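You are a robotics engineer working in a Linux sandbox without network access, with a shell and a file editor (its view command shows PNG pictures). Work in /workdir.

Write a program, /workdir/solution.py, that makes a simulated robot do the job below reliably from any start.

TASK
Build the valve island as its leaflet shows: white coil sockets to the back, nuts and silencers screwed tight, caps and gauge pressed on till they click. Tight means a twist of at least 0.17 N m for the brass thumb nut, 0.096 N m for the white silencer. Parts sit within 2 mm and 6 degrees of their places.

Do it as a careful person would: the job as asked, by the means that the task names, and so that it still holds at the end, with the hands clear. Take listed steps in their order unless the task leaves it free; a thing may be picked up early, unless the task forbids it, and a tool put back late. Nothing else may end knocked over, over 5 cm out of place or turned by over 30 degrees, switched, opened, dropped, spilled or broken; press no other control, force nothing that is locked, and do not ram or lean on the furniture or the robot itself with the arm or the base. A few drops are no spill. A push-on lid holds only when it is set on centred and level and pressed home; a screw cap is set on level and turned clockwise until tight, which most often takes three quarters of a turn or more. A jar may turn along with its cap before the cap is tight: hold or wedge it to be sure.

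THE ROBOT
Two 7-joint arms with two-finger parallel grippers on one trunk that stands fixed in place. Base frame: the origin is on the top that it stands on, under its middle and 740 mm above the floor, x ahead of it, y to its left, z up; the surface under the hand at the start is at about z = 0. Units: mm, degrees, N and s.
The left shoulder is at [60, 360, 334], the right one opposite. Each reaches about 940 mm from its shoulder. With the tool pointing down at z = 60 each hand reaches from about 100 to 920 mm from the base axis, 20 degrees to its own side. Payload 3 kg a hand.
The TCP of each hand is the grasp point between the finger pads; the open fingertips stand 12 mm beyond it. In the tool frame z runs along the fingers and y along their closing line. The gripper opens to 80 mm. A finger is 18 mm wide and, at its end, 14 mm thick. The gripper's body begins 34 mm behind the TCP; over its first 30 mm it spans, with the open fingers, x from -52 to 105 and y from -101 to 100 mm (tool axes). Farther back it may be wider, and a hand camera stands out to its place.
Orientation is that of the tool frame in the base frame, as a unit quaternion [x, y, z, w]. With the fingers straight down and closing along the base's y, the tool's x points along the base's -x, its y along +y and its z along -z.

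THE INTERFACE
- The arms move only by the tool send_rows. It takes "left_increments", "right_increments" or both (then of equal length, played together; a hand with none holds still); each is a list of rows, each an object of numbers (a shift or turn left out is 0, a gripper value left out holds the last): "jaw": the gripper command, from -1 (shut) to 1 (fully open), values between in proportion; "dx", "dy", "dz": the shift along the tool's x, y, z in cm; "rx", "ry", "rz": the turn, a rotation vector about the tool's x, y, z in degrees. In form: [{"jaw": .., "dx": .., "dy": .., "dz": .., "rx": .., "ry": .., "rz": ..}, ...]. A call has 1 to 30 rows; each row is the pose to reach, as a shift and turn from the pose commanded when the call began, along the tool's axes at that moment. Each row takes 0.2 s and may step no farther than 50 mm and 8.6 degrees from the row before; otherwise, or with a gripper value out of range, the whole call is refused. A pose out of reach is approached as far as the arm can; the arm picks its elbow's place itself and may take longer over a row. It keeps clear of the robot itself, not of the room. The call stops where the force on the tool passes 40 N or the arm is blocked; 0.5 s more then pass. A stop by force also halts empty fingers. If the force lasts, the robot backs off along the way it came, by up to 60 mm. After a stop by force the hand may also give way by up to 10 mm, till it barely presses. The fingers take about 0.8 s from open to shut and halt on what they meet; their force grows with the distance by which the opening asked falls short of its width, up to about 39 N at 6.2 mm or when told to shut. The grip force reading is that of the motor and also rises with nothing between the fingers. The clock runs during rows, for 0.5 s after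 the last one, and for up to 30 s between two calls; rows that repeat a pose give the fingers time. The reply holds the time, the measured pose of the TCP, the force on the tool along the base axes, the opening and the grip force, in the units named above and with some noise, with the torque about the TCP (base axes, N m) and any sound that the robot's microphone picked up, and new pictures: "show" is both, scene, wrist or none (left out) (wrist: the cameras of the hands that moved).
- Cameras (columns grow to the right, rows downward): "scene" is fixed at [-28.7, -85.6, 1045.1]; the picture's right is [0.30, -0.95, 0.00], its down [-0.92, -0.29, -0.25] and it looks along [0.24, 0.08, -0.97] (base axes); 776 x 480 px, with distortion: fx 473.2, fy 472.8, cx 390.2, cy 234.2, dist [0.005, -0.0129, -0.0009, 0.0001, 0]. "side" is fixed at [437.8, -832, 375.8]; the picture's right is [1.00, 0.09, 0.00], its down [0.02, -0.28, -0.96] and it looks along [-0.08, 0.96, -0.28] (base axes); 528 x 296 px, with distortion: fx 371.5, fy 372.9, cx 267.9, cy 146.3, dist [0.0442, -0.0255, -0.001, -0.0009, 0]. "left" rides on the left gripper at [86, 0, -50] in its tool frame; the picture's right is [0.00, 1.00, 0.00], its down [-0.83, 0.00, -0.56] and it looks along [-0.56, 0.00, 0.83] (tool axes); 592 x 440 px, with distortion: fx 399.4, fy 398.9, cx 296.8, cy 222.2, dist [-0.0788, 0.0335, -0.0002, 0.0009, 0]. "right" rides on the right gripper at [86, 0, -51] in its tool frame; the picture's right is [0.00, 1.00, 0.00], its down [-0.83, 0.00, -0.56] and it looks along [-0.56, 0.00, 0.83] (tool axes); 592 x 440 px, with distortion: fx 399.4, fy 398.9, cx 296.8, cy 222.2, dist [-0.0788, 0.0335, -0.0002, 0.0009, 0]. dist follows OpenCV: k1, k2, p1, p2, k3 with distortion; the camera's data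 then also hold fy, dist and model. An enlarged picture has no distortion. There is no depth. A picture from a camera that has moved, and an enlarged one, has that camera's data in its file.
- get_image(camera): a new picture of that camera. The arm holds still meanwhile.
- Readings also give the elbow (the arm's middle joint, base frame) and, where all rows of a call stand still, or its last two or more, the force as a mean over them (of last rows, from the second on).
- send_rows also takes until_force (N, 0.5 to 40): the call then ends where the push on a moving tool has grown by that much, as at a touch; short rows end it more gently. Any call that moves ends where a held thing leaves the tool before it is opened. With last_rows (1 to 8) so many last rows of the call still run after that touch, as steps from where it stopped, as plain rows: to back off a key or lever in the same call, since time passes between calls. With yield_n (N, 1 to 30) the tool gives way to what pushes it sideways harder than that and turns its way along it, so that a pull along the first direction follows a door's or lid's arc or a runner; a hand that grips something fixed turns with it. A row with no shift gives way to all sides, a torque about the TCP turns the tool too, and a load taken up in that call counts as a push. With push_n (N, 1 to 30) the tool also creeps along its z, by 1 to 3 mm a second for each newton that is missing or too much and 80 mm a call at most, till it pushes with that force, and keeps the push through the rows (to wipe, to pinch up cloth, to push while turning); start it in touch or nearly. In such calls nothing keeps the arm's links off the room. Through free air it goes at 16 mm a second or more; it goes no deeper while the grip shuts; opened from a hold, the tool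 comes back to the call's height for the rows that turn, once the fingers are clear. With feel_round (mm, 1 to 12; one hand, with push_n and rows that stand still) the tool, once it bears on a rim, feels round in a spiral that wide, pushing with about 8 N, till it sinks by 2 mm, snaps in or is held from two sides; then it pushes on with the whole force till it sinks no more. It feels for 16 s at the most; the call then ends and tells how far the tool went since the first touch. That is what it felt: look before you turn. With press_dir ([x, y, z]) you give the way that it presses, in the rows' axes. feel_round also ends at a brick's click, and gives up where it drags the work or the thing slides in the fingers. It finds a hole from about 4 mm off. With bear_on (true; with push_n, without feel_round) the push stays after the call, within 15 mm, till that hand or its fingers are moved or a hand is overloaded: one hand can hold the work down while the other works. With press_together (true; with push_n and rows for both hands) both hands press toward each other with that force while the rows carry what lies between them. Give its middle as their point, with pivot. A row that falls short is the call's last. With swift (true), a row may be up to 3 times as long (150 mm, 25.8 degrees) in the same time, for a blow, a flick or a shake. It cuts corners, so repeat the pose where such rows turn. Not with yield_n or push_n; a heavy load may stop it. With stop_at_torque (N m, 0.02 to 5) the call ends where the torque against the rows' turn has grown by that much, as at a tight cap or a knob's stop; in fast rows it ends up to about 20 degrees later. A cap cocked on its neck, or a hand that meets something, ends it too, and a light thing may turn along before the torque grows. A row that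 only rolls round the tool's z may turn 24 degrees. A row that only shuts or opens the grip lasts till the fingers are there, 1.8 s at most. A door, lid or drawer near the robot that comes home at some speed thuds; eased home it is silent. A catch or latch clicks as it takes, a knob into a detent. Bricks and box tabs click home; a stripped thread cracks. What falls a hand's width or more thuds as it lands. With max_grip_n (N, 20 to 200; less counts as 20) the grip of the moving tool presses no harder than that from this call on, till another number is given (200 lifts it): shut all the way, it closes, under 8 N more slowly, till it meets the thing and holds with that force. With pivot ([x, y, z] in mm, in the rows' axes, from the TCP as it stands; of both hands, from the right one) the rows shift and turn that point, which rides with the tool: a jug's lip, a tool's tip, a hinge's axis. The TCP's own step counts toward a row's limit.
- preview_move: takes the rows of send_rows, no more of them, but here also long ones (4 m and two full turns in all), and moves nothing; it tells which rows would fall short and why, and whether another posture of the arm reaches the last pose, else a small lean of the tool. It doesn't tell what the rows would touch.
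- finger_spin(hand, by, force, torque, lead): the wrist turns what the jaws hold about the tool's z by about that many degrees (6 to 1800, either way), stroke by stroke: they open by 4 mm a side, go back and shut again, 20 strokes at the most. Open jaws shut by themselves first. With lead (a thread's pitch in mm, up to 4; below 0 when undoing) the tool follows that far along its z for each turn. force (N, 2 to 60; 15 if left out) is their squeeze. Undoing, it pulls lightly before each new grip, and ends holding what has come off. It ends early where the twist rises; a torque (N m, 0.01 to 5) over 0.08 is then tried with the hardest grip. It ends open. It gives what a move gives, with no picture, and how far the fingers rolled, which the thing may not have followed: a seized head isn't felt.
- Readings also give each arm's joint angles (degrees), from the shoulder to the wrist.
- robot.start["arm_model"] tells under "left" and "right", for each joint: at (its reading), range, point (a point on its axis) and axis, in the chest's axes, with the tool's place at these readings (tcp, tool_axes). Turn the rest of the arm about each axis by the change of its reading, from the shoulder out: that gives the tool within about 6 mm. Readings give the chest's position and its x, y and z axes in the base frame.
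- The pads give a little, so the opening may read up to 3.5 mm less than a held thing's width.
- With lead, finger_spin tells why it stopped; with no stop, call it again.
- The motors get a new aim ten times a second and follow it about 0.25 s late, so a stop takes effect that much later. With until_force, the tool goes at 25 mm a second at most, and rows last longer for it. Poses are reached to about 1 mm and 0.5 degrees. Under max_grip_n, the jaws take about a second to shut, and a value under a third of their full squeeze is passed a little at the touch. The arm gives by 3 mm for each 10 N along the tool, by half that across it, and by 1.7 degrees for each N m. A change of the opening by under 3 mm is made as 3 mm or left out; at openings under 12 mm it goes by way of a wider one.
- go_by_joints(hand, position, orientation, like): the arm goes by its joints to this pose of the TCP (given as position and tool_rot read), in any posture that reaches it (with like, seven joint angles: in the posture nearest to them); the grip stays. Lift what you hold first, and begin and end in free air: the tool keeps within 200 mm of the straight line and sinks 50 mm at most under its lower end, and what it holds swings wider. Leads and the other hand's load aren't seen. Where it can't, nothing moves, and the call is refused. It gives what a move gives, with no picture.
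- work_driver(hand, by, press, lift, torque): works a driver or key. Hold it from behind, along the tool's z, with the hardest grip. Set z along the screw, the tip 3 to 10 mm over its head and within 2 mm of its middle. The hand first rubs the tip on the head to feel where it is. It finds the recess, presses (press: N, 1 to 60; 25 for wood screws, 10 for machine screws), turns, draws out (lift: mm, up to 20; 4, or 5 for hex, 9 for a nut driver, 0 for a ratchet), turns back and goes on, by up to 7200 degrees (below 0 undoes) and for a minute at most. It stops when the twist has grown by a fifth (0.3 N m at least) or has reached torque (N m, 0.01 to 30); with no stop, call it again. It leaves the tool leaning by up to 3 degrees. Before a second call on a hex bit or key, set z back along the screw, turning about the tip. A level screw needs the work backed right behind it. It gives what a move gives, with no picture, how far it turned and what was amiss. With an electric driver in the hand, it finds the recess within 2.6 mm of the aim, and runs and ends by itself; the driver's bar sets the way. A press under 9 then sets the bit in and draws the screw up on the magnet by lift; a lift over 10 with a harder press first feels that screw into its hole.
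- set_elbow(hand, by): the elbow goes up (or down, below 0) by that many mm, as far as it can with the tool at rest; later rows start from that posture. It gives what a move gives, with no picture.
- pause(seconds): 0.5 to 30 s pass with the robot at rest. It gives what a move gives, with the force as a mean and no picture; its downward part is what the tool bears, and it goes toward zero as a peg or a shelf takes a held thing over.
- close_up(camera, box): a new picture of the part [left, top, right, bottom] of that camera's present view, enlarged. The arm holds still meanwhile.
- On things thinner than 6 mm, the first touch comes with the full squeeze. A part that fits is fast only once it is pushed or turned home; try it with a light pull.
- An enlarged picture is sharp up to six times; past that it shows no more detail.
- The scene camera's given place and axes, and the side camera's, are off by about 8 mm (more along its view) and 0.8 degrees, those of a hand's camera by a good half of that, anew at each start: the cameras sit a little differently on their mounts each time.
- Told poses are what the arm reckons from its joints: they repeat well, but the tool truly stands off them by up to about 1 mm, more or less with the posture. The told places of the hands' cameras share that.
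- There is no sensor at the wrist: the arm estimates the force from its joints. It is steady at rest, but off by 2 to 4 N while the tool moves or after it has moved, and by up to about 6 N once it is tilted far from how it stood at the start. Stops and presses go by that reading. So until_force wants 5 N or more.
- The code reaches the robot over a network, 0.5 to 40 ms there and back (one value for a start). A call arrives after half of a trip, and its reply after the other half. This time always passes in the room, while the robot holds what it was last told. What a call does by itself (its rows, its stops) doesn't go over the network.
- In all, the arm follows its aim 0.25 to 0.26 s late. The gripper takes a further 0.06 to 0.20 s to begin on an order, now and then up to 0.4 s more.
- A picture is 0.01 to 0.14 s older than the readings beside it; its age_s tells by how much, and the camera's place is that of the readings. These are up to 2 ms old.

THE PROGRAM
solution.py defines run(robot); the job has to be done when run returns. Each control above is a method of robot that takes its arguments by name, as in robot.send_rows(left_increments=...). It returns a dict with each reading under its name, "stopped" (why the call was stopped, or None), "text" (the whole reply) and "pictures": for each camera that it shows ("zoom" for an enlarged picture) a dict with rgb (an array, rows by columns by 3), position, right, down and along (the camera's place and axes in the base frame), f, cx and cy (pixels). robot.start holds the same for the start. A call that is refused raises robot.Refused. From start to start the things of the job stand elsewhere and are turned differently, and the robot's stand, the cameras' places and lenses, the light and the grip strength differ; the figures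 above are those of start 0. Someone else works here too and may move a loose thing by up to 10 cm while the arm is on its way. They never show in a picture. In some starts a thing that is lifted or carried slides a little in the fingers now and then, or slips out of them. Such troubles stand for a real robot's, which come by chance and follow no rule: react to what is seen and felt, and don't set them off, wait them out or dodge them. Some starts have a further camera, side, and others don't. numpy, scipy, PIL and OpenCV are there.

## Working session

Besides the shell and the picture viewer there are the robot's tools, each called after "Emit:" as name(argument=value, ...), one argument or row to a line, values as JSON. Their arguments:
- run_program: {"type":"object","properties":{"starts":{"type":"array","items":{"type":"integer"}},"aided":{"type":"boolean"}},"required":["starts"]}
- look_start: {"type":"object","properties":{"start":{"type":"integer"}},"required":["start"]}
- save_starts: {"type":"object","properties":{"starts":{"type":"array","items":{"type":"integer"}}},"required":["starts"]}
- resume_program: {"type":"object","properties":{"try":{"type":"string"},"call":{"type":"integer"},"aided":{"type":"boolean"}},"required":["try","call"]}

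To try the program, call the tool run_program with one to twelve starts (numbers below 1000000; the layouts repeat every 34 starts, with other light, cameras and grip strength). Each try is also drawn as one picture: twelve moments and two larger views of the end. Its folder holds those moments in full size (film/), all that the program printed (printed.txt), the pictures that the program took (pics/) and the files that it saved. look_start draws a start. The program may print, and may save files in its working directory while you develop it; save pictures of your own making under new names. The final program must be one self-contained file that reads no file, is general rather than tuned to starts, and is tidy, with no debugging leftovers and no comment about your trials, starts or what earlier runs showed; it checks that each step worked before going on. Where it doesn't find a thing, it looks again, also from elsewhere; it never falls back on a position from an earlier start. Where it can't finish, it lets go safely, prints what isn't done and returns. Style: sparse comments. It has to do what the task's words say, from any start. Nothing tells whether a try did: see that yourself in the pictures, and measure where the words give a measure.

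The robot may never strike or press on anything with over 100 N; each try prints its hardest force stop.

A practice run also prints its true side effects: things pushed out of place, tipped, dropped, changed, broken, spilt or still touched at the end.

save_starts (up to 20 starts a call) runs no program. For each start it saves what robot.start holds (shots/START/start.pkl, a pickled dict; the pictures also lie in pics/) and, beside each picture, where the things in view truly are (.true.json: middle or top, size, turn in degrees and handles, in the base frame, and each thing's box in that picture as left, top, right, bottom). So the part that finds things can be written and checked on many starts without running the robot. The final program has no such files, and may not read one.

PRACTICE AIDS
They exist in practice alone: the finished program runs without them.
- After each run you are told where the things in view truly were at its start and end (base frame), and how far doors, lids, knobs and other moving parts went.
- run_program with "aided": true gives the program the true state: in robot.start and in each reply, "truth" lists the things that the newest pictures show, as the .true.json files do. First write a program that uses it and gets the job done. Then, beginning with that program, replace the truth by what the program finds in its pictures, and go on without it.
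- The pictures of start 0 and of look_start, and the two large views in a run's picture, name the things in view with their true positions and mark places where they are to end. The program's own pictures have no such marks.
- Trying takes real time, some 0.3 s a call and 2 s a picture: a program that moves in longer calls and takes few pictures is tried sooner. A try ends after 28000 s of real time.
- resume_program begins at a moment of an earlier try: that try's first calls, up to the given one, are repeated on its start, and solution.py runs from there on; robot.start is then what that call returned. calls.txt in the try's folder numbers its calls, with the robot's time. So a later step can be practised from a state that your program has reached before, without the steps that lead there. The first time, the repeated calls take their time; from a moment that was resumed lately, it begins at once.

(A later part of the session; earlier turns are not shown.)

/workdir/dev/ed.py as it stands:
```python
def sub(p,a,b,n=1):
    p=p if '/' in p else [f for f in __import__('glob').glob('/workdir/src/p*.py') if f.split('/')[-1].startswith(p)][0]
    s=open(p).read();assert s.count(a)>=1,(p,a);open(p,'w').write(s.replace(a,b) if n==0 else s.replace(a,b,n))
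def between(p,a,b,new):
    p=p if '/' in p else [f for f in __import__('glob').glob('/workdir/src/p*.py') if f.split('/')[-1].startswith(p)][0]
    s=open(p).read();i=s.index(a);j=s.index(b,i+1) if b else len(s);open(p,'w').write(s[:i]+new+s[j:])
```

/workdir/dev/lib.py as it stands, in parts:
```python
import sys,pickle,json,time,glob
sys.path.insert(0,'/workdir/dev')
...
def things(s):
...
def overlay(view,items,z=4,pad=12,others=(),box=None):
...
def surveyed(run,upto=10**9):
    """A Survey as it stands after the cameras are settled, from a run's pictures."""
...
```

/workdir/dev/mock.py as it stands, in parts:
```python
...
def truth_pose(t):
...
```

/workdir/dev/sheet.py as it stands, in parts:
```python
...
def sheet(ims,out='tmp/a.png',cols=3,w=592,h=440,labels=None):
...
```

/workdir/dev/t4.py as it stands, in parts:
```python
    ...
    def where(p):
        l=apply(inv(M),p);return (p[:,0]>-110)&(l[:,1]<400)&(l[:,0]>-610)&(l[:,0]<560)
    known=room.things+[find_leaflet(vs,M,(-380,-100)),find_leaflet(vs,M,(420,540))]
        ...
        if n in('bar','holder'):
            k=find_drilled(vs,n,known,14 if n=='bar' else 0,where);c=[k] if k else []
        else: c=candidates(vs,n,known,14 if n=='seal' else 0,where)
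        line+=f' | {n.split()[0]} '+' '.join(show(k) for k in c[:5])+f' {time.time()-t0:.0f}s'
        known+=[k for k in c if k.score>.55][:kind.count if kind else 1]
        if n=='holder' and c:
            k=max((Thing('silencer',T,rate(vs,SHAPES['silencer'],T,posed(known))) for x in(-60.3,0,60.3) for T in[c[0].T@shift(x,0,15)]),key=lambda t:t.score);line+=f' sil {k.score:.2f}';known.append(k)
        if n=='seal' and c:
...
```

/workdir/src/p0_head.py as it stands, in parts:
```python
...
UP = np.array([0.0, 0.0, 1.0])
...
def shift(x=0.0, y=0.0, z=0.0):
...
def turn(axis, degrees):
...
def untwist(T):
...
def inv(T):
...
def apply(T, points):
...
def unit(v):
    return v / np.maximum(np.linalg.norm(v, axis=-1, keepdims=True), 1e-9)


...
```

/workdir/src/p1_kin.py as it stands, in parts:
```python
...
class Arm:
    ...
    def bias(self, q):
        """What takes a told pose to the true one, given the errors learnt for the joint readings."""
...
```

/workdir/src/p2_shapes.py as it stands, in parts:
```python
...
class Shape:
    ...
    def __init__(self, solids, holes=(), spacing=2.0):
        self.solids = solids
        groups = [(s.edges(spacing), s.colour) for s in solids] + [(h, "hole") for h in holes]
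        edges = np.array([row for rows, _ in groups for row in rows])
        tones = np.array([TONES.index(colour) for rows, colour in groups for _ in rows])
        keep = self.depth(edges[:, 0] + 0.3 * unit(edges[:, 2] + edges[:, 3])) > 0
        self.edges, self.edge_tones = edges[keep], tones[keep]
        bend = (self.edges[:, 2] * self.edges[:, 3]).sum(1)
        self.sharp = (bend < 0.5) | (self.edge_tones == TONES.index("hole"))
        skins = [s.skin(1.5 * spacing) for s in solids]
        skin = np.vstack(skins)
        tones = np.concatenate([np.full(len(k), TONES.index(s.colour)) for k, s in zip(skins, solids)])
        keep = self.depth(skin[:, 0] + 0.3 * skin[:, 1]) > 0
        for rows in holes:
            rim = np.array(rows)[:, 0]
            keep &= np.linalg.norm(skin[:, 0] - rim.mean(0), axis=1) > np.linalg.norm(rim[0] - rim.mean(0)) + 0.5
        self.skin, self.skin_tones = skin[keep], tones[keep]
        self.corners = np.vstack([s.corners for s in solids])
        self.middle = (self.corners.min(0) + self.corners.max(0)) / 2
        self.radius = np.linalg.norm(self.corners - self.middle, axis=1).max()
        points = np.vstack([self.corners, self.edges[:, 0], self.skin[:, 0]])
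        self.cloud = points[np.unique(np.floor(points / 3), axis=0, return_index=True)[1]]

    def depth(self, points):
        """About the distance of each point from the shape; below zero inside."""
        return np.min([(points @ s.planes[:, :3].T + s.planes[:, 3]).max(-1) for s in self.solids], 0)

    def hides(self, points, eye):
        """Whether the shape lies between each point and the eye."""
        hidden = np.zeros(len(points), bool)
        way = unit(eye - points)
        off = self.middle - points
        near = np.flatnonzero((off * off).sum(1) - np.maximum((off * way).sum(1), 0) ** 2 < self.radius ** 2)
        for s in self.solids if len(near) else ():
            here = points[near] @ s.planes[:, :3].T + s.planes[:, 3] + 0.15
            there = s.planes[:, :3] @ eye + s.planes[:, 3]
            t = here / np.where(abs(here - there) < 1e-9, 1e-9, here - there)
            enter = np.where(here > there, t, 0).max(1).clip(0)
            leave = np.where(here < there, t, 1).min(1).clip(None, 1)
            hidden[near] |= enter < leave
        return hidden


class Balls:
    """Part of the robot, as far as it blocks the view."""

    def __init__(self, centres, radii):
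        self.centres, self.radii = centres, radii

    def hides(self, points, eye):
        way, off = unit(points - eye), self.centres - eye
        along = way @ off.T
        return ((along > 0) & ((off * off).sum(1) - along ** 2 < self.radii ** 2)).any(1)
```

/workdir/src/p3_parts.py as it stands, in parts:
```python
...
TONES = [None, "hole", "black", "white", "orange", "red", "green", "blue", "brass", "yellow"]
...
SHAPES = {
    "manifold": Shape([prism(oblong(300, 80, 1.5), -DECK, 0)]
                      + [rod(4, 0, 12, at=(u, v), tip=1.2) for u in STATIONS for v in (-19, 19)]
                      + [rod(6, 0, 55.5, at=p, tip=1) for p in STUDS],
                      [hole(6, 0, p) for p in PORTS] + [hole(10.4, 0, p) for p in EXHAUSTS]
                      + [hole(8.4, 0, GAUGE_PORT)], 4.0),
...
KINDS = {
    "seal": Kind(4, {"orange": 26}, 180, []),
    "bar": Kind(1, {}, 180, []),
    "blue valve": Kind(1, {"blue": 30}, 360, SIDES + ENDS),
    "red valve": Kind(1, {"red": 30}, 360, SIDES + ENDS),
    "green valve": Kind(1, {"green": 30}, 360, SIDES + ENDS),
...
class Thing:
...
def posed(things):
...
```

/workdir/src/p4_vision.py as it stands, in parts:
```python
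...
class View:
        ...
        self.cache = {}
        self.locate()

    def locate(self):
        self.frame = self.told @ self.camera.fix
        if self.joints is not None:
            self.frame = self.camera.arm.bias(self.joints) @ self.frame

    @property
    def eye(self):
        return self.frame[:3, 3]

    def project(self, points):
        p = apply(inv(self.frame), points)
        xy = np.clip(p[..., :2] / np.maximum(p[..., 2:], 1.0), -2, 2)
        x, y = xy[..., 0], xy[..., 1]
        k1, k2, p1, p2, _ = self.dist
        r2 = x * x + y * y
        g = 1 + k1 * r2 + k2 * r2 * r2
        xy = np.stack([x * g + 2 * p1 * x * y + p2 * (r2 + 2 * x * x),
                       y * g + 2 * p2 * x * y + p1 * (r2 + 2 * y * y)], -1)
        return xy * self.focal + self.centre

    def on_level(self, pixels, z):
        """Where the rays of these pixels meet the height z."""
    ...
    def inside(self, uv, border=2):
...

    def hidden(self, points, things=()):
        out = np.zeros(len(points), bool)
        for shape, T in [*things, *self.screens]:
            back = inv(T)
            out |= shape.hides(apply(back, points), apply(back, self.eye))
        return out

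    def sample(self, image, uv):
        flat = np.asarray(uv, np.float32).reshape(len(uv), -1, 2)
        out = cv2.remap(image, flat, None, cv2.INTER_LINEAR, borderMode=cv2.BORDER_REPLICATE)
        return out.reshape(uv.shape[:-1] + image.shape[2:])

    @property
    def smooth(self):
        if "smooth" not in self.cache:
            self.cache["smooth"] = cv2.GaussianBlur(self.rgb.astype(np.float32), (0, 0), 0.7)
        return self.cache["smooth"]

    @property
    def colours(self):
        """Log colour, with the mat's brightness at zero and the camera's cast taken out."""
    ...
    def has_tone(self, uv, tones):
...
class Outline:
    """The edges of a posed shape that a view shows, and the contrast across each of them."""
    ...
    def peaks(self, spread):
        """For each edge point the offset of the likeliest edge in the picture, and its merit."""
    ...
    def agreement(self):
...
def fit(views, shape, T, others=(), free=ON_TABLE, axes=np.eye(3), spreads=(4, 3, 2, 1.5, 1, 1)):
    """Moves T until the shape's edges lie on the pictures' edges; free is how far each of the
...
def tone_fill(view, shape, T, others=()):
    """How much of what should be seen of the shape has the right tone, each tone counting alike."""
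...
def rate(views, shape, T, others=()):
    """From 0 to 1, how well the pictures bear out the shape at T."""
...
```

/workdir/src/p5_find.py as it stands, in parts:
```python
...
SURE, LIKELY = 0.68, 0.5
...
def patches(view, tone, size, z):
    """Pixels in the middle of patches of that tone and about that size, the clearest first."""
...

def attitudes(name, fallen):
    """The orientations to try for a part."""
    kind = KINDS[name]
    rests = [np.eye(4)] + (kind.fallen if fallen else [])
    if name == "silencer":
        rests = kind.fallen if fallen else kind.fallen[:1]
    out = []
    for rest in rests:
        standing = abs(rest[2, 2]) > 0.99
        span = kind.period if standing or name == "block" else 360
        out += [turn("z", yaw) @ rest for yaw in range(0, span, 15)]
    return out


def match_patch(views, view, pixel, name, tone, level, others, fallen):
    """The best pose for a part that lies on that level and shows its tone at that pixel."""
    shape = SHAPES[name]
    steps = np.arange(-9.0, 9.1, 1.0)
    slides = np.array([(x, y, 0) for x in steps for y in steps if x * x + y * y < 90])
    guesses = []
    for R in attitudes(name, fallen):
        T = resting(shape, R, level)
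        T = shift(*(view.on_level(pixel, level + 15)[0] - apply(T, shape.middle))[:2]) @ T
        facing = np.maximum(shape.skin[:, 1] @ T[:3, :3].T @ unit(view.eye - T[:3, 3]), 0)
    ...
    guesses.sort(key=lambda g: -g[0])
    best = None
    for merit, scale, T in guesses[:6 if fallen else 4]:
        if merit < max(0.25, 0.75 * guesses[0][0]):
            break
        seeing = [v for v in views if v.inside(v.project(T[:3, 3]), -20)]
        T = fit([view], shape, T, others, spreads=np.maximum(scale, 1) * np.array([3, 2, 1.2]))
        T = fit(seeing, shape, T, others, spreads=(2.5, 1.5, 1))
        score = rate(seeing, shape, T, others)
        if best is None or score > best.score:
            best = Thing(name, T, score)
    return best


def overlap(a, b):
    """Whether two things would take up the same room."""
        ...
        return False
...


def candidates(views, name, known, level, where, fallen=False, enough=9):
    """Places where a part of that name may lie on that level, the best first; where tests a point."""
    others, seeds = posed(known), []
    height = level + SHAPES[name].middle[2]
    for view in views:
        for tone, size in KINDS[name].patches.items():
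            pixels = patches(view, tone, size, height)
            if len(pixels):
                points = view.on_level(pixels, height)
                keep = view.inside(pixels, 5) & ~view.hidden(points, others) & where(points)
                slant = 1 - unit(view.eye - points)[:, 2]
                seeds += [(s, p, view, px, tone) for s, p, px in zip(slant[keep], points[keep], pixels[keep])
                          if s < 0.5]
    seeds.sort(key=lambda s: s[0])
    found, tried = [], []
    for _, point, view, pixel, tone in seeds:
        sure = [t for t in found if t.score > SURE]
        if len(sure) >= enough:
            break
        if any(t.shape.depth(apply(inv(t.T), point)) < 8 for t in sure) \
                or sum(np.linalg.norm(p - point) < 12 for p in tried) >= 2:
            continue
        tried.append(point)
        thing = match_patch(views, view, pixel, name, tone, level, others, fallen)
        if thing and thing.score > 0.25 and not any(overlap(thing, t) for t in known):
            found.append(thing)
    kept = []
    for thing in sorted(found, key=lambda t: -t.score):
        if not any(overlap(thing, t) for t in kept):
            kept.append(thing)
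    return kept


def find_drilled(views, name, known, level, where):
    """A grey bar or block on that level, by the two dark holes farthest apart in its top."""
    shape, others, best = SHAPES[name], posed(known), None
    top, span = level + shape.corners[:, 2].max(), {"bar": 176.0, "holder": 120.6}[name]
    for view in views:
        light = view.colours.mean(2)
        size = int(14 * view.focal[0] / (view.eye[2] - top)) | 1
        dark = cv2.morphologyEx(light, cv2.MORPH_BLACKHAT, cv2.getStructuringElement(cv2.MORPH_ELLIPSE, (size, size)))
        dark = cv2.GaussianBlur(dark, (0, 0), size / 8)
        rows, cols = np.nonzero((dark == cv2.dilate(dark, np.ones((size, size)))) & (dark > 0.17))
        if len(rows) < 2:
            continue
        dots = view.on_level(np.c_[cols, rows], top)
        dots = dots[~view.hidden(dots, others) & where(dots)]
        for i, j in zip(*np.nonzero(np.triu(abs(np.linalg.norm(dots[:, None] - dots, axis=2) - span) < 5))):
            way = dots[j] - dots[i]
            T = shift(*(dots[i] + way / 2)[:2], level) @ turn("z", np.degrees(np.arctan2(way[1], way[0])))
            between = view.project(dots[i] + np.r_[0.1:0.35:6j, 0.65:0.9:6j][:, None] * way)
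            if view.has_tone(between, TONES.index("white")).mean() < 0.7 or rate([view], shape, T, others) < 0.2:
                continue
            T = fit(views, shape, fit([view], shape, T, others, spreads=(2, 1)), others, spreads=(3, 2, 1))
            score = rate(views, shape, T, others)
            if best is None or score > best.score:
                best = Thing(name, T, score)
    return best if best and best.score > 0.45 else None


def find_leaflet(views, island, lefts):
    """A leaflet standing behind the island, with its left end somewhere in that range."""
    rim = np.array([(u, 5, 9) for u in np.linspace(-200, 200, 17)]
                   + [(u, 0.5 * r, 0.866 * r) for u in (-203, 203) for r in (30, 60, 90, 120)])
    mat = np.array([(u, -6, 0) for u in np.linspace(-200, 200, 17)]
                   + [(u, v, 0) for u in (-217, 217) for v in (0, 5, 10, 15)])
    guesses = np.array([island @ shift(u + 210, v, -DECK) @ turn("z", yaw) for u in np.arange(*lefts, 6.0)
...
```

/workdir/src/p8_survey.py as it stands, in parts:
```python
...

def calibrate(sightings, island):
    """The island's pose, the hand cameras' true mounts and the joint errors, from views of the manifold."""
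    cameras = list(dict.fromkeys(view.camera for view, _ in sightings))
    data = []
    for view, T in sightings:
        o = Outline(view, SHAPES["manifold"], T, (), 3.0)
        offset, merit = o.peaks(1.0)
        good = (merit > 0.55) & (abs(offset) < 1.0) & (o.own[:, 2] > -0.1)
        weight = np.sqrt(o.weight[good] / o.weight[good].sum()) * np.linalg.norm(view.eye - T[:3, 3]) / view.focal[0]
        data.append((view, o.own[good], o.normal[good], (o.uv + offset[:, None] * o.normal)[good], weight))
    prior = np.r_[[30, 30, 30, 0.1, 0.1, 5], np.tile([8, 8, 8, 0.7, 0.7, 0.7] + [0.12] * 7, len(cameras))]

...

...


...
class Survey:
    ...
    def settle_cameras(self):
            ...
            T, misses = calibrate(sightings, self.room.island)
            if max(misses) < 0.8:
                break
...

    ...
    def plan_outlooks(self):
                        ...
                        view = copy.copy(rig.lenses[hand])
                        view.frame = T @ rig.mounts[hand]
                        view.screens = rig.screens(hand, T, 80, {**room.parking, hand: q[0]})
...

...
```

```bash
cd /workdir/dev && python3 - <<'EOF'
from ed import *
between('p4','    def hidden(self','    def sample','''    def hidden(self, points, things=()):
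        """Whether one of these posed shapes, or the robot, is in front of each point."""
        out = np.zeros(len(points), bool)
        if len(points):
            ways = unit(points - self.eye)
            axis = unit(ways.mean(0))
            spread = np.arccos(min(1.0, (ways @ axis).min()))
            for shape, T in [*things, *self.screens]:
                key = (id(shape), T.tobytes())
                if key not in self.cones:
                    off = apply(T, shape.cover[:, :3]) - self.eye
                    size = np.arcsin(np.minimum(shape.cover[:, 3] / np.linalg.norm(off, axis=1), 1))
                    self.cones[key] = (unit(off) * 0.99999, np.where(size > 1.5, np.pi, size), inv(T))
                centres, sizes, back = self.cones[key]
                if (np.arccos(centres @ axis) < sizes + spread).any():
                    out |= shape.hides(apply(back, points), apply(back, self.eye))
        return out

''')
sub('p4','''    def locate(self):
        self.frame = self.told @ self.camera.fix
        if self.joints is not None:
            self.frame = self.camera.arm.bias(self.joints) @ self.frame
''','''    def locate(self, frame=None):
        if frame is None:
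            frame = self.told @ self.camera.fix
            if self.joints is not None:
                frame = self.camera.arm.bias(self.joints) @ frame
        self.frame, self.back, self.eye, self.cones = frame, inv(frame), frame[:3, 3], {}
''')
between('p4','    @property\n    def eye','    def project','')
sub('p4','p = apply(inv(self.frame), points)','p = apply(self.back, points)')
sub('p8','view.frame = T @ rig.mounts[hand]','view.locate(T @ rig.mounts[hand])')
sub('p0','np.maximum(np.linalg.norm(v, axis=-1, keepdims=True), 1e-9)','np.sqrt((v * v).sum(-1, keepdims=True) + 1e-18)')
sub('p2','''return_index=True)[1]]

''','''return_index=True)[1]]
        cell = max(self.radius / 4, 14)
        centres = (np.unique(np.floor(points / cell), axis=0) + 0.5) * cell
        self.cover = np.c_[centres, np.full(len(centres), 0.87 * cell)]

''')
sub('p2','''        self.centres, self.radii = centres, radii
''','''        self.centres, self.radii, self.cover = centres, radii, np.c_[centres, radii]
''')
between('p2','''        hidden = np.zeros(len(points), bool)
        way = unit(eye''','class Balls','''        here = points @ self.planes[:, :3].T + self.planes[:, 3] + 0.15
        there = self.planes[:, :3] @ eye + self.planes[:, 3]
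        t = here / (here - there + 1e-12)
        enter = np.maximum.reduceat(np.where(here > there, t, 0), self.firsts, axis=1)
        leave = np.minimum.reduceat(np.where(here < there, t, 1), self.firsts, axis=1)
        return (np.maximum(enter, 0) < np.minimum(leave, 1)).any(1)


''')
sub('p2','''        self.solids = solids
''','''        self.solids, self.planes = solids, np.vstack([s.planes for s in solids])
        self.firsts = np.cumsum([0] + [len(s.planes) for s in solids[:-1]])
''')
sub('p2','''        return np.min([(points @ s.planes[:, :3].T + s.planes[:, 3]).max(-1) for s in self.solids], 0)''','''        return np.maximum.reduceat(points @ self.planes[:, :3].T + self.planes[:, 3], self.firsts, axis=-1).min(-1)''')
sub('p5','def attitudes(','''def best_views(views, point, others, count=3):
    """The views that show that point best."""
    merits = []
    for view in views:
        off = view.eye - point
        if off[2] > 0.45 * np.linalg.norm(off) and view.inside(view.project(point), 4):
            near = point + np.array([[0, 0, 0], [12, 0, 0], [-12, 0, 0], [0, 12, 0], [0, -12, 0]])
            clear = (view.inside(view.project(near)) & ~view.hidden(near, others)).mean()
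            merits.append((clear ** 2 * off[2] / (off @ off), view))
    return [view for merit, view in sorted(merits, key=lambda m: -m[0])[:count] if merit > 0]


def attitudes(''')
between('p5','def match_patch','    shape = SHAPES[name]\n    steps','''def match_patch(views, view, pixel, name, tone, level, others, fallen):
    """The best pose for a part that lies on that level and shows its tone at that pixel of the view."""
''')
between('p5','    best = None\n    for merit, scale','def overlap','''    best = None
    for merit, scale, T in guesses[:6 if fallen else 4]:
        if merit < max(0.25, 0.75 * guesses[0][0]) or (best and best.score > 0.8):
            break
        T = fit([view], shape, T, others, spreads=np.maximum(scale, 1) * np.array([3, 2, 1.2]))
        if rate([view], shape, T, others) > 0.3:
            T = fit(views, shape, T, others, spreads=(2.5, 1.5, 1))
            score = rate(views, shape, T, others)
            if best is None or score > best.score:
                best = Thing(name, T, score)
    return best


''')
between('p5','def candidates','    kept = []','''def candidates(views, name, known, level, where, fallen=False, enough=9):
    """Places where a part of that name may lie on that level, the best first; where tests points."""
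    others, seeds = posed(known), []
    height = level + min(SHAPES[name].middle[2], 16)
    for tone, size in KINDS[name].patches.items():
        for view in views:
            pixels = patches(view, tone, size, height)
            if len(pixels):
                points = view.on_level(pixels, height)
                keep = view.inside(pixels, 5) & where(points) & (unit(view.eye - points)[:, 2] > 0.5)
                keep[keep] = ~view.hidden(points[keep], others)
                seeds += [(p, view, px, tone) for p, px in zip(points[keep], pixels[keep])]
    # A true patch shows in every view of its place.
    points = np.array([s[0] for s in seeds]).reshape(-1, 3)
    votes, chances = np.zeros(len(seeds)), np.zeros(len(seeds))
    for view in views if seeds else ():
        shown = view.inside(view.project(points), 15) & (unit(view.eye - points)[:, 2] > 0.55)
        shown[shown] = ~view.hidden(points[shown], others)
        own = np.array([s[1] is view for s in seeds])
        hit = np.linalg.norm(points[:, None] - points[own], axis=2).min(1, initial=99) < 16
        votes, chances = votes + hit, chances + (hit | shown)
    steep = np.array([unit(s[1].eye - s[0])[2] for s in seeds])
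    found, tried = [], []
    for i in np.argsort(-votes / (chances + 0.7) - 0.2 * steep)[:60]:
        point, view, pixel, tone = seeds[i]
        sure = [t for t in found if t.score > SURE]
        if len(sure) >= enough or len(tried) >= 14:
            break
        if votes[i] < 0.3 * chances[i] or any(t.shape.depth(apply(inv(t.T), point)) < 8 for t in sure) \\
                or sum(np.linalg.norm(p - point) < 16 for p in tried) >= 2:
            continue
        tried.append(point)
        thing = match_patch(best_views(views, point, others), view, pixel, name, tone, level, others, fallen)
        if thing and thing.score > 0.25 and not any(overlap(thing, t) for t in known):
            found.append(thing)
''')
between('p5','def find_drilled','def find_leaflet','''def find_drilled(views, name, known, level, where):
    """A grey bar or block on that level, by the two dark holes farthest apart in its top."""
    shape, others, guesses = SHAPES[name], posed(known), []
    top, span = level + shape.corners[:, 2].max(), {"bar": 176.0, "holder": 120.6}[name]
    for view in views:
        light = view.colours.mean(2)
        size = int(14 * view.focal[0] / (view.eye[2] - top)) | 1
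        dark = cv2.morphologyEx(light, cv2.MORPH_BLACKHAT, np.ones((size, size)))
        dark = cv2.GaussianBlur(dark, (0, 0), size / 8)
        rows, cols = np.nonzero((dark == cv2.dilate(dark, np.ones((size, size)))) & (dark > 0.17))
        if len(rows) < 2:
            continue
        dots = view.on_level(np.c_[cols, rows], top)
        keep = where(dots) & (unit(view.eye - dots)[:, 2] > 0.5)
        keep[keep] = ~view.hidden(dots[keep], others)
        dots, depths = dots[keep], dark[rows, cols][keep]
        for i, j in zip(*np.nonzero(np.triu(abs(np.linalg.norm(dots[:, None] - dots, axis=2) - span) < 4))):
            way = dots[j] - dots[i]
            between = view.project(dots[i] + np.r_[0.1:0.35:6j, 0.65:0.9:6j][:, None] * way)
            if view.has_tone(between, TONES.index("white")).mean() > 0.7:
                T = shift(*(dots[i] + way / 2)[:2], level) @ turn("z", np.degrees(np.arctan2(way[1], way[0])))
                guesses.append((min(depths[i], depths[j]) - view.sample(light, between).std(), view, T))
    best = Thing(name, None, 0.0)
    for _, view, T in sorted(guesses, key=lambda g: -g[0])[:40]:
        T = fit([view], shape, T, others, spreads=(2, 1))
        if best.score < SURE and rate([view], shape, T, others) > 0.4:
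            seeing = best_views(views, apply(T, shape.middle) + 12 * UP, others)
            T = fit(seeing, shape, T, others, spreads=(3, 2, 1))
            best = max(best, Thing(name, T, rate(seeing, shape, T, others)), key=lambda t: t.score)
    return [best] if best.score > LIKELY else []


''')
sub('/workdir/dev/t4.py',"k=find_drilled(vs,n,known,14 if n=='bar' else 0,where);c=[k] if k else []","c=find_drilled(vs,n,known,14 if n=='bar' else 0,where)")
sub('/workdir/dev/t4.py',"14 if n=='seal' else 0,where)","14 if n=='seal' else 0,where,False,kind.count)")
sub('/workdir/dev/t4.py',"&(l[:,0]<560)","&(l[:,0]<560)&(np.hypot(np.maximum(p[:,0]-60,0),abs(p[:,1])-360)>92)&(np.hypot(p[:,0],p[:,1])>50)")
sub('/workdir/dev/t4.py',"k.score>.55]","k.score>.5]")
sub('/workdir/dev/t4.py',"rate(vs,SHAPES","rate(best_views(vs,T[:3,3]+30*UP,[]),SHAPES")
sub('/workdir/dev/lib.py',"import sys,","import os;os.environ['OMP_NUM_THREADS']=os.environ['OPENBLAS_NUM_THREADS']='1'\nimport sys,")
EOF
(timeout 250 python3 -u t4.py "[0,3,4,7]" > ../tmp/o1.txt 2>&1 &  timeout 250 python3 -u t4.py "[9,12,16,25]" > ../tmp/o2.txt 2>&1; wait); cat ../tmp/o1.txt ../tmp/o2.txt
```

```text
0 [([-17.0, 212.0, -4.0], np.float64(51.9)), ([686.0, 210.0, -0.0], np.float64(17.0))] 1.9
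   rack [[-104.1, 0.0, 0.0], [-51.9, 0.0, 0.1], [-155.7, 0.8, 0.0]]
 | holder (413,-235)0.87 0s sil 0.09 | seal 0.89[0.6,-0] 0.87[1.0,-0] 0.87[0.4,-0] 0.82[0.5,-0] 1s | bar 0.90[0.9,-0] 0s | blue 0.55[0.5,-0] 1s | red 0.67[0.5,0] 1s | green 0.60[0.3,-0] 1s | silencer (416,-49)0.70 (389,200)0.29 1s | cap 0.55[0.7] 0.50[1.0] (194,-240)0.45 0s | nut 0.70[0.5] 0.66[0.8] 0s | gauge (324,-303)0.55 (355,-182)0.26 1s | coil 0.75[0.3,-0] 0.70[0.8,1] (357,231)0.32 2s | block (437,30)0.31 1s
3 [([14.0, 217.0, 1.0], np.float64(36.7)), ([630.0, 120.0, -6.0], np.float64(0.0))] 1.5
   rack [[51.4, 1.7, 0.5], [103.5, 2.4, 0.3], [155.8, 3.1, 0.4]]
 | holder  1s | seal 0.75[1.1,-1] 0.74[1.3,0] 0.71[0.8,-0] 0.70[1.5,-0] 1s | bar 0.79[1.3,0] 0s | blue 0.74[1.0,0] 0s | red 0.82[1.6,0] 0s | green 0.61[0.3,0] 0s | silencer (191,-147)0.62 (111,6)0.25 1s | cap 0.54[1.5] 0s | nut 0.81[1.0] 0s | gauge  1s | coil (177,141)0.39 2s | block (328,-190)0.57 (307,-128)0.38 (345,-18)0.28 1s
4 [([34.0, 211.0, -3.0], np.float64(42.9)), ([690.0, 219.0, 1.0], np.float64(7.8))] 1.5
   rack [[508.2, 114.7, 1.5], [560.0, 115.4, 0.7], [611.7, 116.1, 0.6]]
 | holder (434,166)0.82 0s sil 0.40 | seal 0.72[0.3,0] 0.72[0.7,-0] 0.70[0.1,-1] 0.44[0.9,0] 1s | bar 0.84[0.5,-0] 0s | blue 0.51[1.4,-0] 1s | red 0.53[0.9,1] 1s | green  1s | silencer (353,207)0.56 1s | cap 0.53[1.0] (187,61)0.35 0.26[7.7] 0s | nut 0.56[1.5] 0.43[1.0] 0s | gauge  1s | coil 0.71[0.7,1] 0.48[8.1,1] (274,638)0.34 2s | block (283,267)0.45 (348,418)0.37 (330,102)0.31 (429,576)0.30 (280,634)0.26 1s
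7 [([23.0, 207.0, 2.0], np.float64(42.3)), ([688.0, 208.0, -2.0], np.float64(4.0))] 1.7
   rack [[52.2, -0.6, 0.1], [104.3, -0.9, -0.2], [158.0, -0.9, -0.4]]
 | holder (412,-335)0.90 1s sil 0.49 | seal 0.79[0.9,0] 0.73[0.5,0] 0.73[1.0,0] 0.68[1.1,-0] 1s | bar 0.88[0.6,0] 1s | blue 0.58[1.7,-1] 1s | red 0.79[0.7,-0] 1s | green 0.40[1.6,-0] 1s | silencer (368,-204)0.64 (306,234)0.43 1s | cap (298,-515)0.71 0.65[0.3] 0.62[1.0] 0s | nut 0.83[1.3] 0.64[0.5] 0s | gauge  1s | coil (331,212)0.39 (370,114)0.39 (349,165)0.34 (147,92)0.27 2s | block 0.66[1.6,-0] (290,-340)0.33 (182,-292)0.32 (346,159)0.25 1s
9 [([22.0, 170.0, 1.0], np.float64(61.7)), ([686.0, 213.0, -0.0], np.float64(8.2))] 1.8
   rack [[-52.1, -0.2, 0.1], [-104.0, -0.3, 0.3], [52.0, 0.1, 0.2]]
 | holder (415,-329)0.87 0s sil 0.52 | seal 0.87[0.8,-0] 0.86[1.0,-0] 0.84[1.1,-0] 0.84[0.8,-0] 0s | bar 0.89[1.5,-0] 1s | blue 0.67[0.3,0] 1s | red 0.66[0.6,-2] 1s | green 0.64[0.3,-1] 1s | silencer (417,72)0.68 (164,-17)0.26 1s | cap 0.70[0.5] (276,-439)0.67 0.51[0.5] 0s | nut 0.70[0.6] 0.70[0.2] 0s | gauge (366,-523)0.27 1s | coil 0.69[0.5,0] 0.66[0.7,1] (364,317)0.38 2s | block (241,-565)0.38 (295,-374)0.31 1s
12 [([20.0, 198.0, -2.0], np.float64(50.9)), ([691.0, 214.0, 0.0], np.float64(6.4))] 1.7
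   rack [[103.2, -0.9, 0.0], [155.4, -0.7, 0.0], [51.1, -1.0, 0.0]]
 | holder (342,-181)0.86 0s sil 0.49 | seal 0.87[0.8,-0] 0.84[1.1,-0] 0.83[1.0,-0] 0.82[1.0,-0] 0s | bar 0.87[0.9,-0] 0s | blue 0.77[0.4,0] 0s | red 0.68[0.7,-1] 1s | green 0.61[0.3,0] 0s | silencer (340,-58)0.68 1s | cap (268,-243)0.68 0.67[0.6] 0.67[0.6] 0s | nut 0.76[1.1] 0.67[0.3] 0s | gauge  1s | coil 0.78[0.9,1] 0.73[0.5,1] (100,165)0.46 2s | block 0.76[1.1,-0] 1s
16 [([55.0, 212.0, -3.0], np.float64(38.5)), ([691.0, 215.0, 0.0], np.float64(11.1))] 1.6
   rack [[51.1, 0.3, -0.2], [103.1, 0.2, -0.0], [155.1, 0.1, -0.0]]
 | holder (441,-69)0.79 1s sil 0.43 | seal 0.79[1.9,0] 0.65[1.7,0] 0.64[1.4,0] 0.62[1.9,0] 1s | bar 0.81[1.9,0] 0s | blue 0.64[1.9,-0] 1s | red 0.69[1.1,1] 1s | green 0.67[2.3,0] 1s | silencer (203,47)0.63 1s | cap 0.64[2.0] (143,-216)0.60 0.51[1.2] 0s | nut 0.81[1.0] 0.62[1.5] 0s | gauge  1s | coil 0.68[1.2,1] (138,123)0.48 2s | block 0.70[1.1,-0] (444,233)0.36 (318,294)0.27 (150,-39)0.26 1s
25 [([68.0, 213.0, 2.0], np.float64(36.8)), ([686.0, 216.0, 0.0], np.float64(6.9))] 1.7
   rack [[157.4, -1.1, -0.1], [104.6, -0.6, -0.2], [52.5, -0.3, -0.2]]
 | holder (418,-325)0.92 1s sil 0.53 | seal 0.93[1.3,1] 0.81[0.4,1] 0.78[0.5,0] 0.77[0.7,0] 0s | bar 0.89[0.3,0] 1s | blue 0.59[0.5,0] 1s | red 0.82[0.2,-0] 0s | green 0.65[0.4,0] 1s | silencer (406,-91)0.68 (298,126)0.27 1s | cap (227,-497)0.82 0.65[1.0] 0.49[0.7] 0s | nut 0.82[1.0] 0.81[1.2] 0s | gauge  1s | coil 0.73[1.2,1] (324,157)0.38 (300,115)0.29 (365,136)0.27 2s | block (222,280)0.45 (300,-229)0.34 (312,97)0.29 1s
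```

```bash
cd /workdir/dev && cat > t5.py <<'EOF'
from mock import *
G={0:(324,-303),4:(185,0),7:(505,-423),9:(366,-523),12:(91,-232),25:(432,-481)}
out=[];lab=[]
for s in (0,4,7,9,25):
    sv=surveyed(f'006_start{s}');vs=sv.views
    truth=[Thing(*truth_pose(t)) for t in things(s)]+[Thing('gauge',shift(*G[s],0))]
    for n,k in(('gauge',0),('coil',0),('coil',2),('block',0),('cap',0),('green valve',0)):
        t=[t for t in truth if t.name==n][k];oth=posed([x for x in truth if x is not t]+sv.room.things)
        B=best_views(vs,t.centre,oth,2)
        T=fit(B,t.shape,t.T,oth,spreads=(5,3,2,1) if n=='gauge' else(2,1))
        for v in B[:2]:
            c=v.project(t.centre);r=int(42*v.focal[0]/np.linalg.norm(v.eye-t.centre));c=np.clip(c,r,(592-r,440-r)).astype(int)
            im=overlay(v,[(t.shape,T)],2,others=oth,box=(*(c-r),*(c+r)));out.append(im)
            lab.append(f'{Outline(v,t.shape,T,oth,3).agreement():.2f} {tone_fill(v,t.shape,T,oth):.2f} {rate([v],t.shape,T,oth):.2f}')
        if len(B)<2: out.append(out[0]*0);lab.append('')
sheet(out,'/workdir/tmp/a.png',12,165,165,lab)
EOF
python3 t5.py
```

```text
(no output)
```

View /workdir/tmp/a.png

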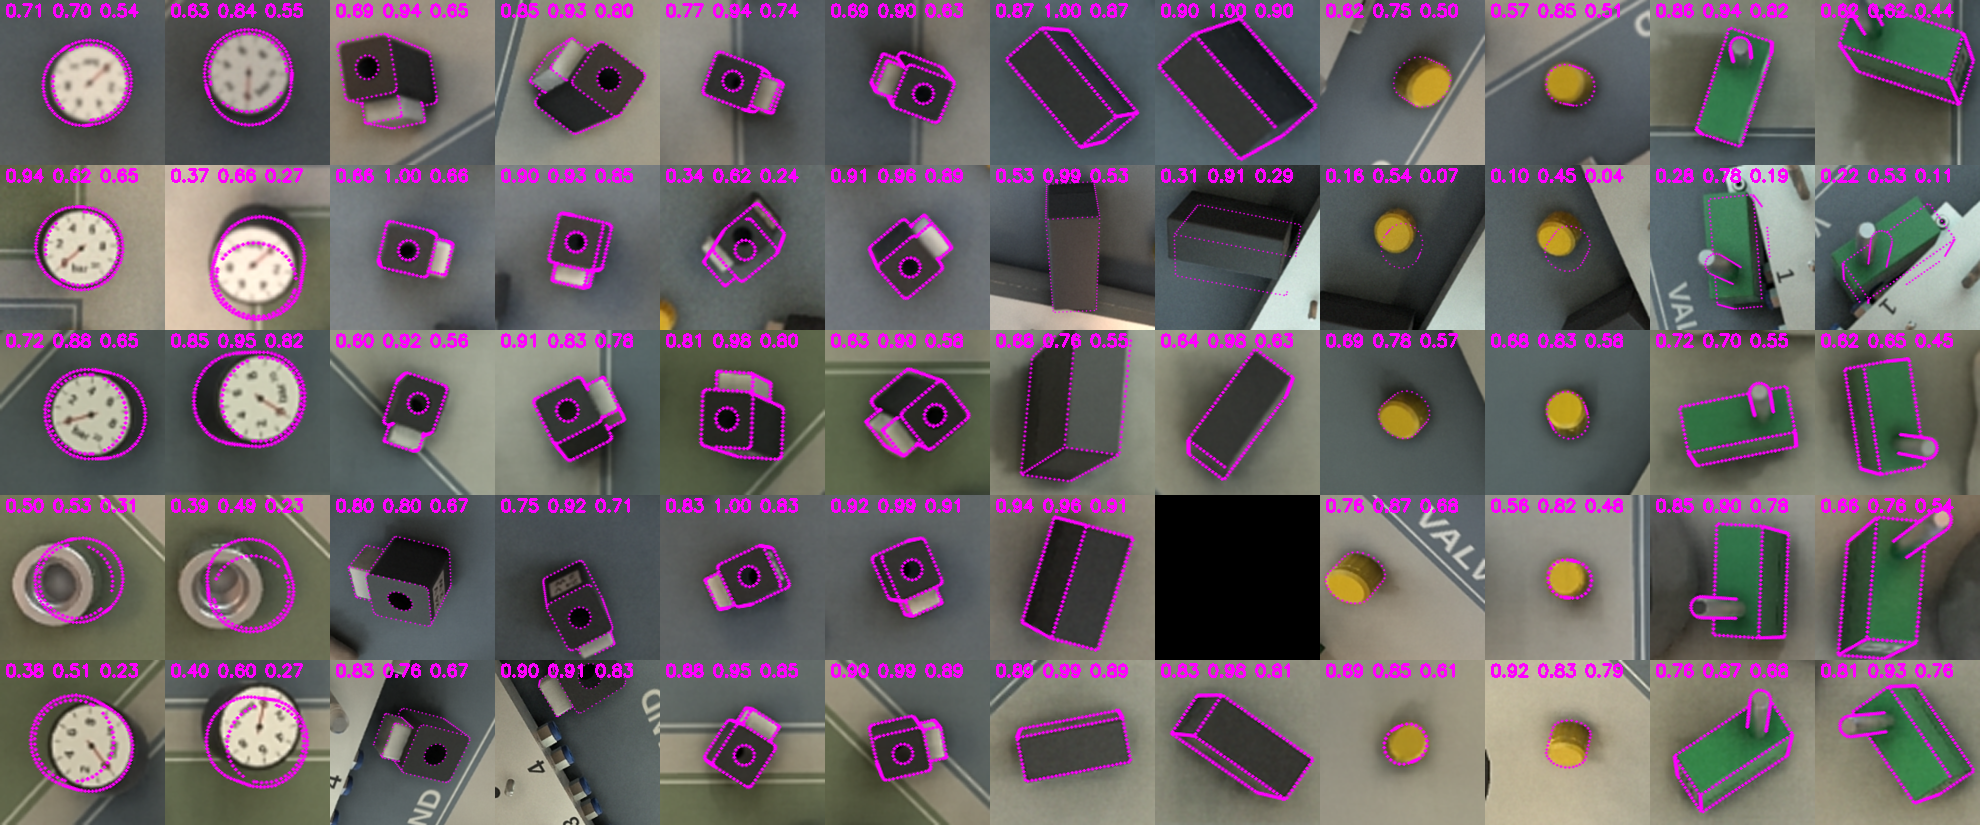

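```bash
cd /workdir/dev && cat > t1.py <<'EOF'
from mock import *
sv=surveyed('006_start4');vs=sv.views
truth=[Thing(*truth_pose(t)) for t in things(4)]+sv.room.things[:1]
print([(untwist(c.fix),c.arm.errors) for c in sv.rig.cameras.values()])
print([(v.hand[0],untwist(inv(sv.room.island)@T)[:3].round().tolist()) for v,T in sv.sightings])
sheet([overlay(vs[i],posed(truth),1,box=(0,0,592,440)) for i in(0,2,3,5,9,10)],'/workdir/tmp/a.png',3)
EOF
python3 t1.py
```

```text
[(array([-2.47, -0.2 ,  3.67, -0.08,  0.22,  0.08]), array([ 0.11,  0.  ,  0.01, -0.15, -0.16,  0.  , -0.  ])), (array([ -8.43, -10.47,  -2.98,   0.05,   0.27,  -0.74]), array([-0.09,  0.02,  0.03,  0.25,  0.17,  0.04, -0.03]))]
[('l', [0.0, -2.0, 3.0]), ('l', [1.0, -0.0, -0.0]), ('l', [-0.0, -1.0, 1.0]), ('l', [1.0, -2.0, 2.0]), ('l', [-2.0, -2.0, 2.0]), ('l', [0.0, -2.0, 1.0]), ('l', [2.0, -4.0, -5.0]), ('r', [5.0, 2.0, -0.0]), ('r', [-4.0, -6.0, 2.0]), ('r', [-5.0, -5.0, 4.0]), ('r', [-7.0, -2.0, 2.0]), ('r', [1.0, 6.0, -0.0])]
```

View /workdir/tmp/a.png

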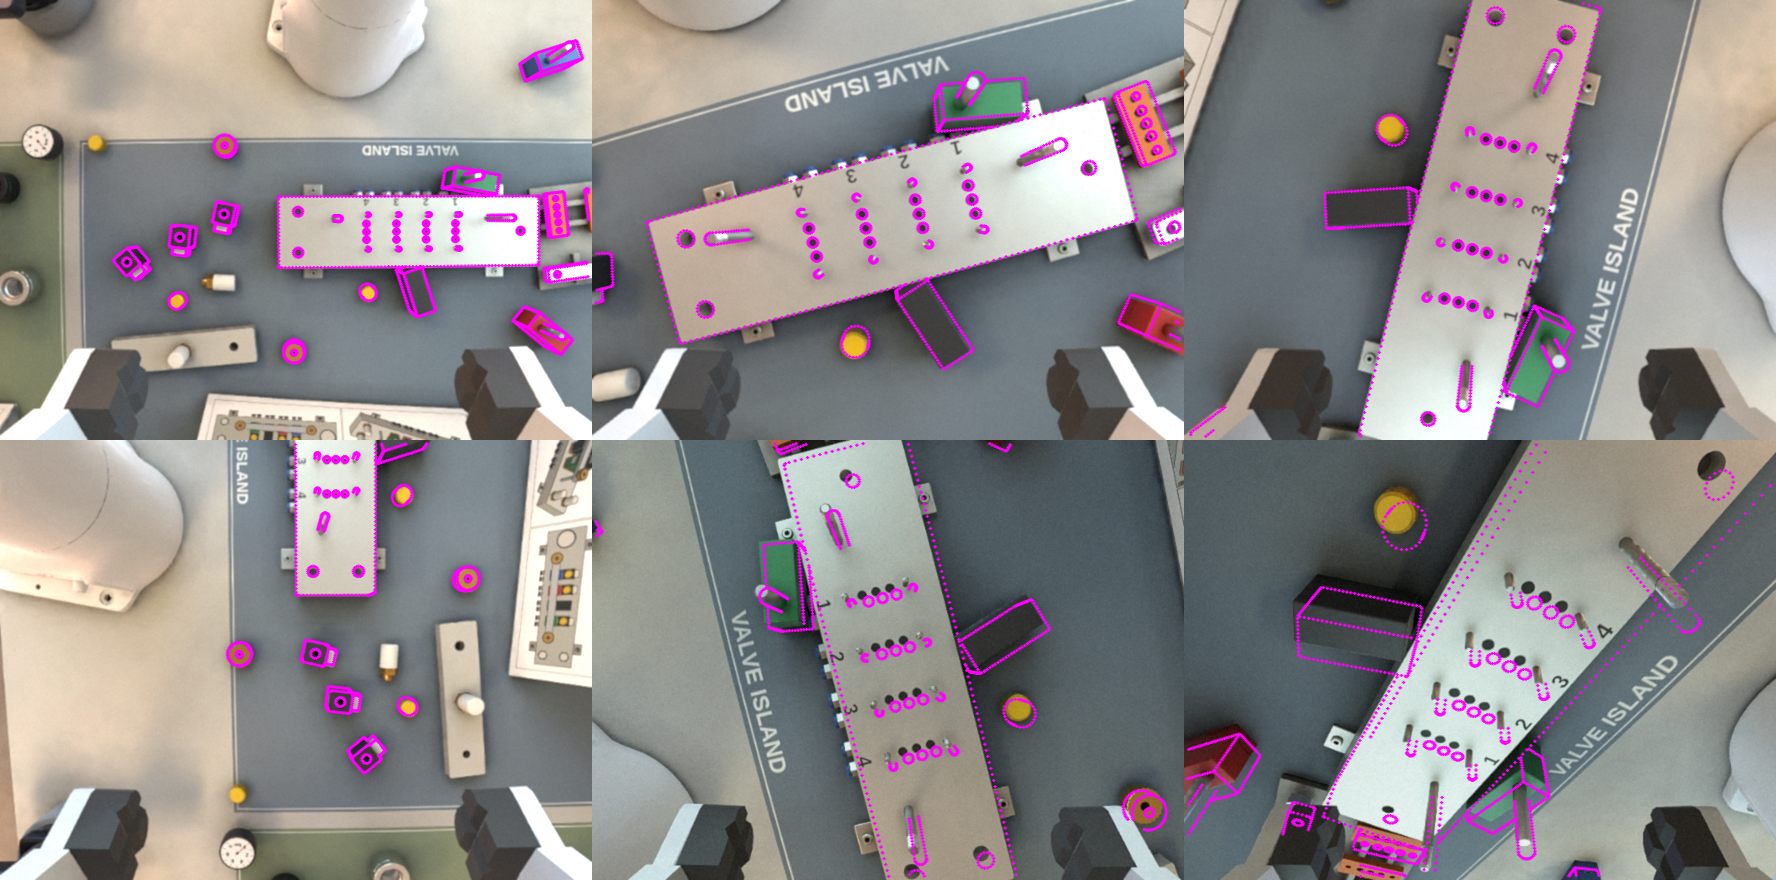

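```bash
cd /workdir/dev && python3 - <<'EOF'
from ed import *
between('p8','def calibrate','    prior = np.r_','''def calibrate(sightings, island):
    """The island's pose, the hand cameras' true mounts and the joint errors, from views of the manifold."""
    cameras, data = list(dict.fromkeys(view.camera for view, _ in sightings)), []
    for view, T in sightings:
        view.locate(view.told)
        o = Outline(view, SHAPES["manifold"], T, (), 3.0)
        offset, merit = o.peaks(1.0)
        good = (merit > 0.55) & (abs(offset) < 1.0) & (o.own[:, 2] > -0.1)
        weight = np.sqrt(o.weight[good] / o.weight[good].sum()) * np.linalg.norm(view.eye - T[:3, 3]) / view.focal[0]
        data.append((view, o.own[good], o.normal[good], (o.uv + offset[:, None] * o.normal)[good], weight))
''')
sub('p8','max(misses) < 0.8','max(misses) < 1.0')
EOF
cat > t1.py <<'EOF'
from mock import *
out=[]
for s,ii in((7,(-1,-2)),(9,(-1,-2)),(25,(-1,-2))):
    sv=surveyed(f'006_start{s}');vs=sv.views
    for i in ii:
        v=vs[i];im=v.rgb.copy();tn=v.tones
        m=np.dstack([tn[2]*255,tn[3]*120,tn[3]*120]).astype(np.uint8)
        for tone,size,c in(('black',20,(255,0,255)),('white',34,(0,255,255))):
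            for p in patches(v,tone,size,14): cv2.circle(im,tuple(int(x) for x in p),3,c,-1)
        out+=[im,m]
sheet(out,'/workdir/tmp/a.png',4,490,364)
EOF
python3 t1.py
```

```text
(no output)
```

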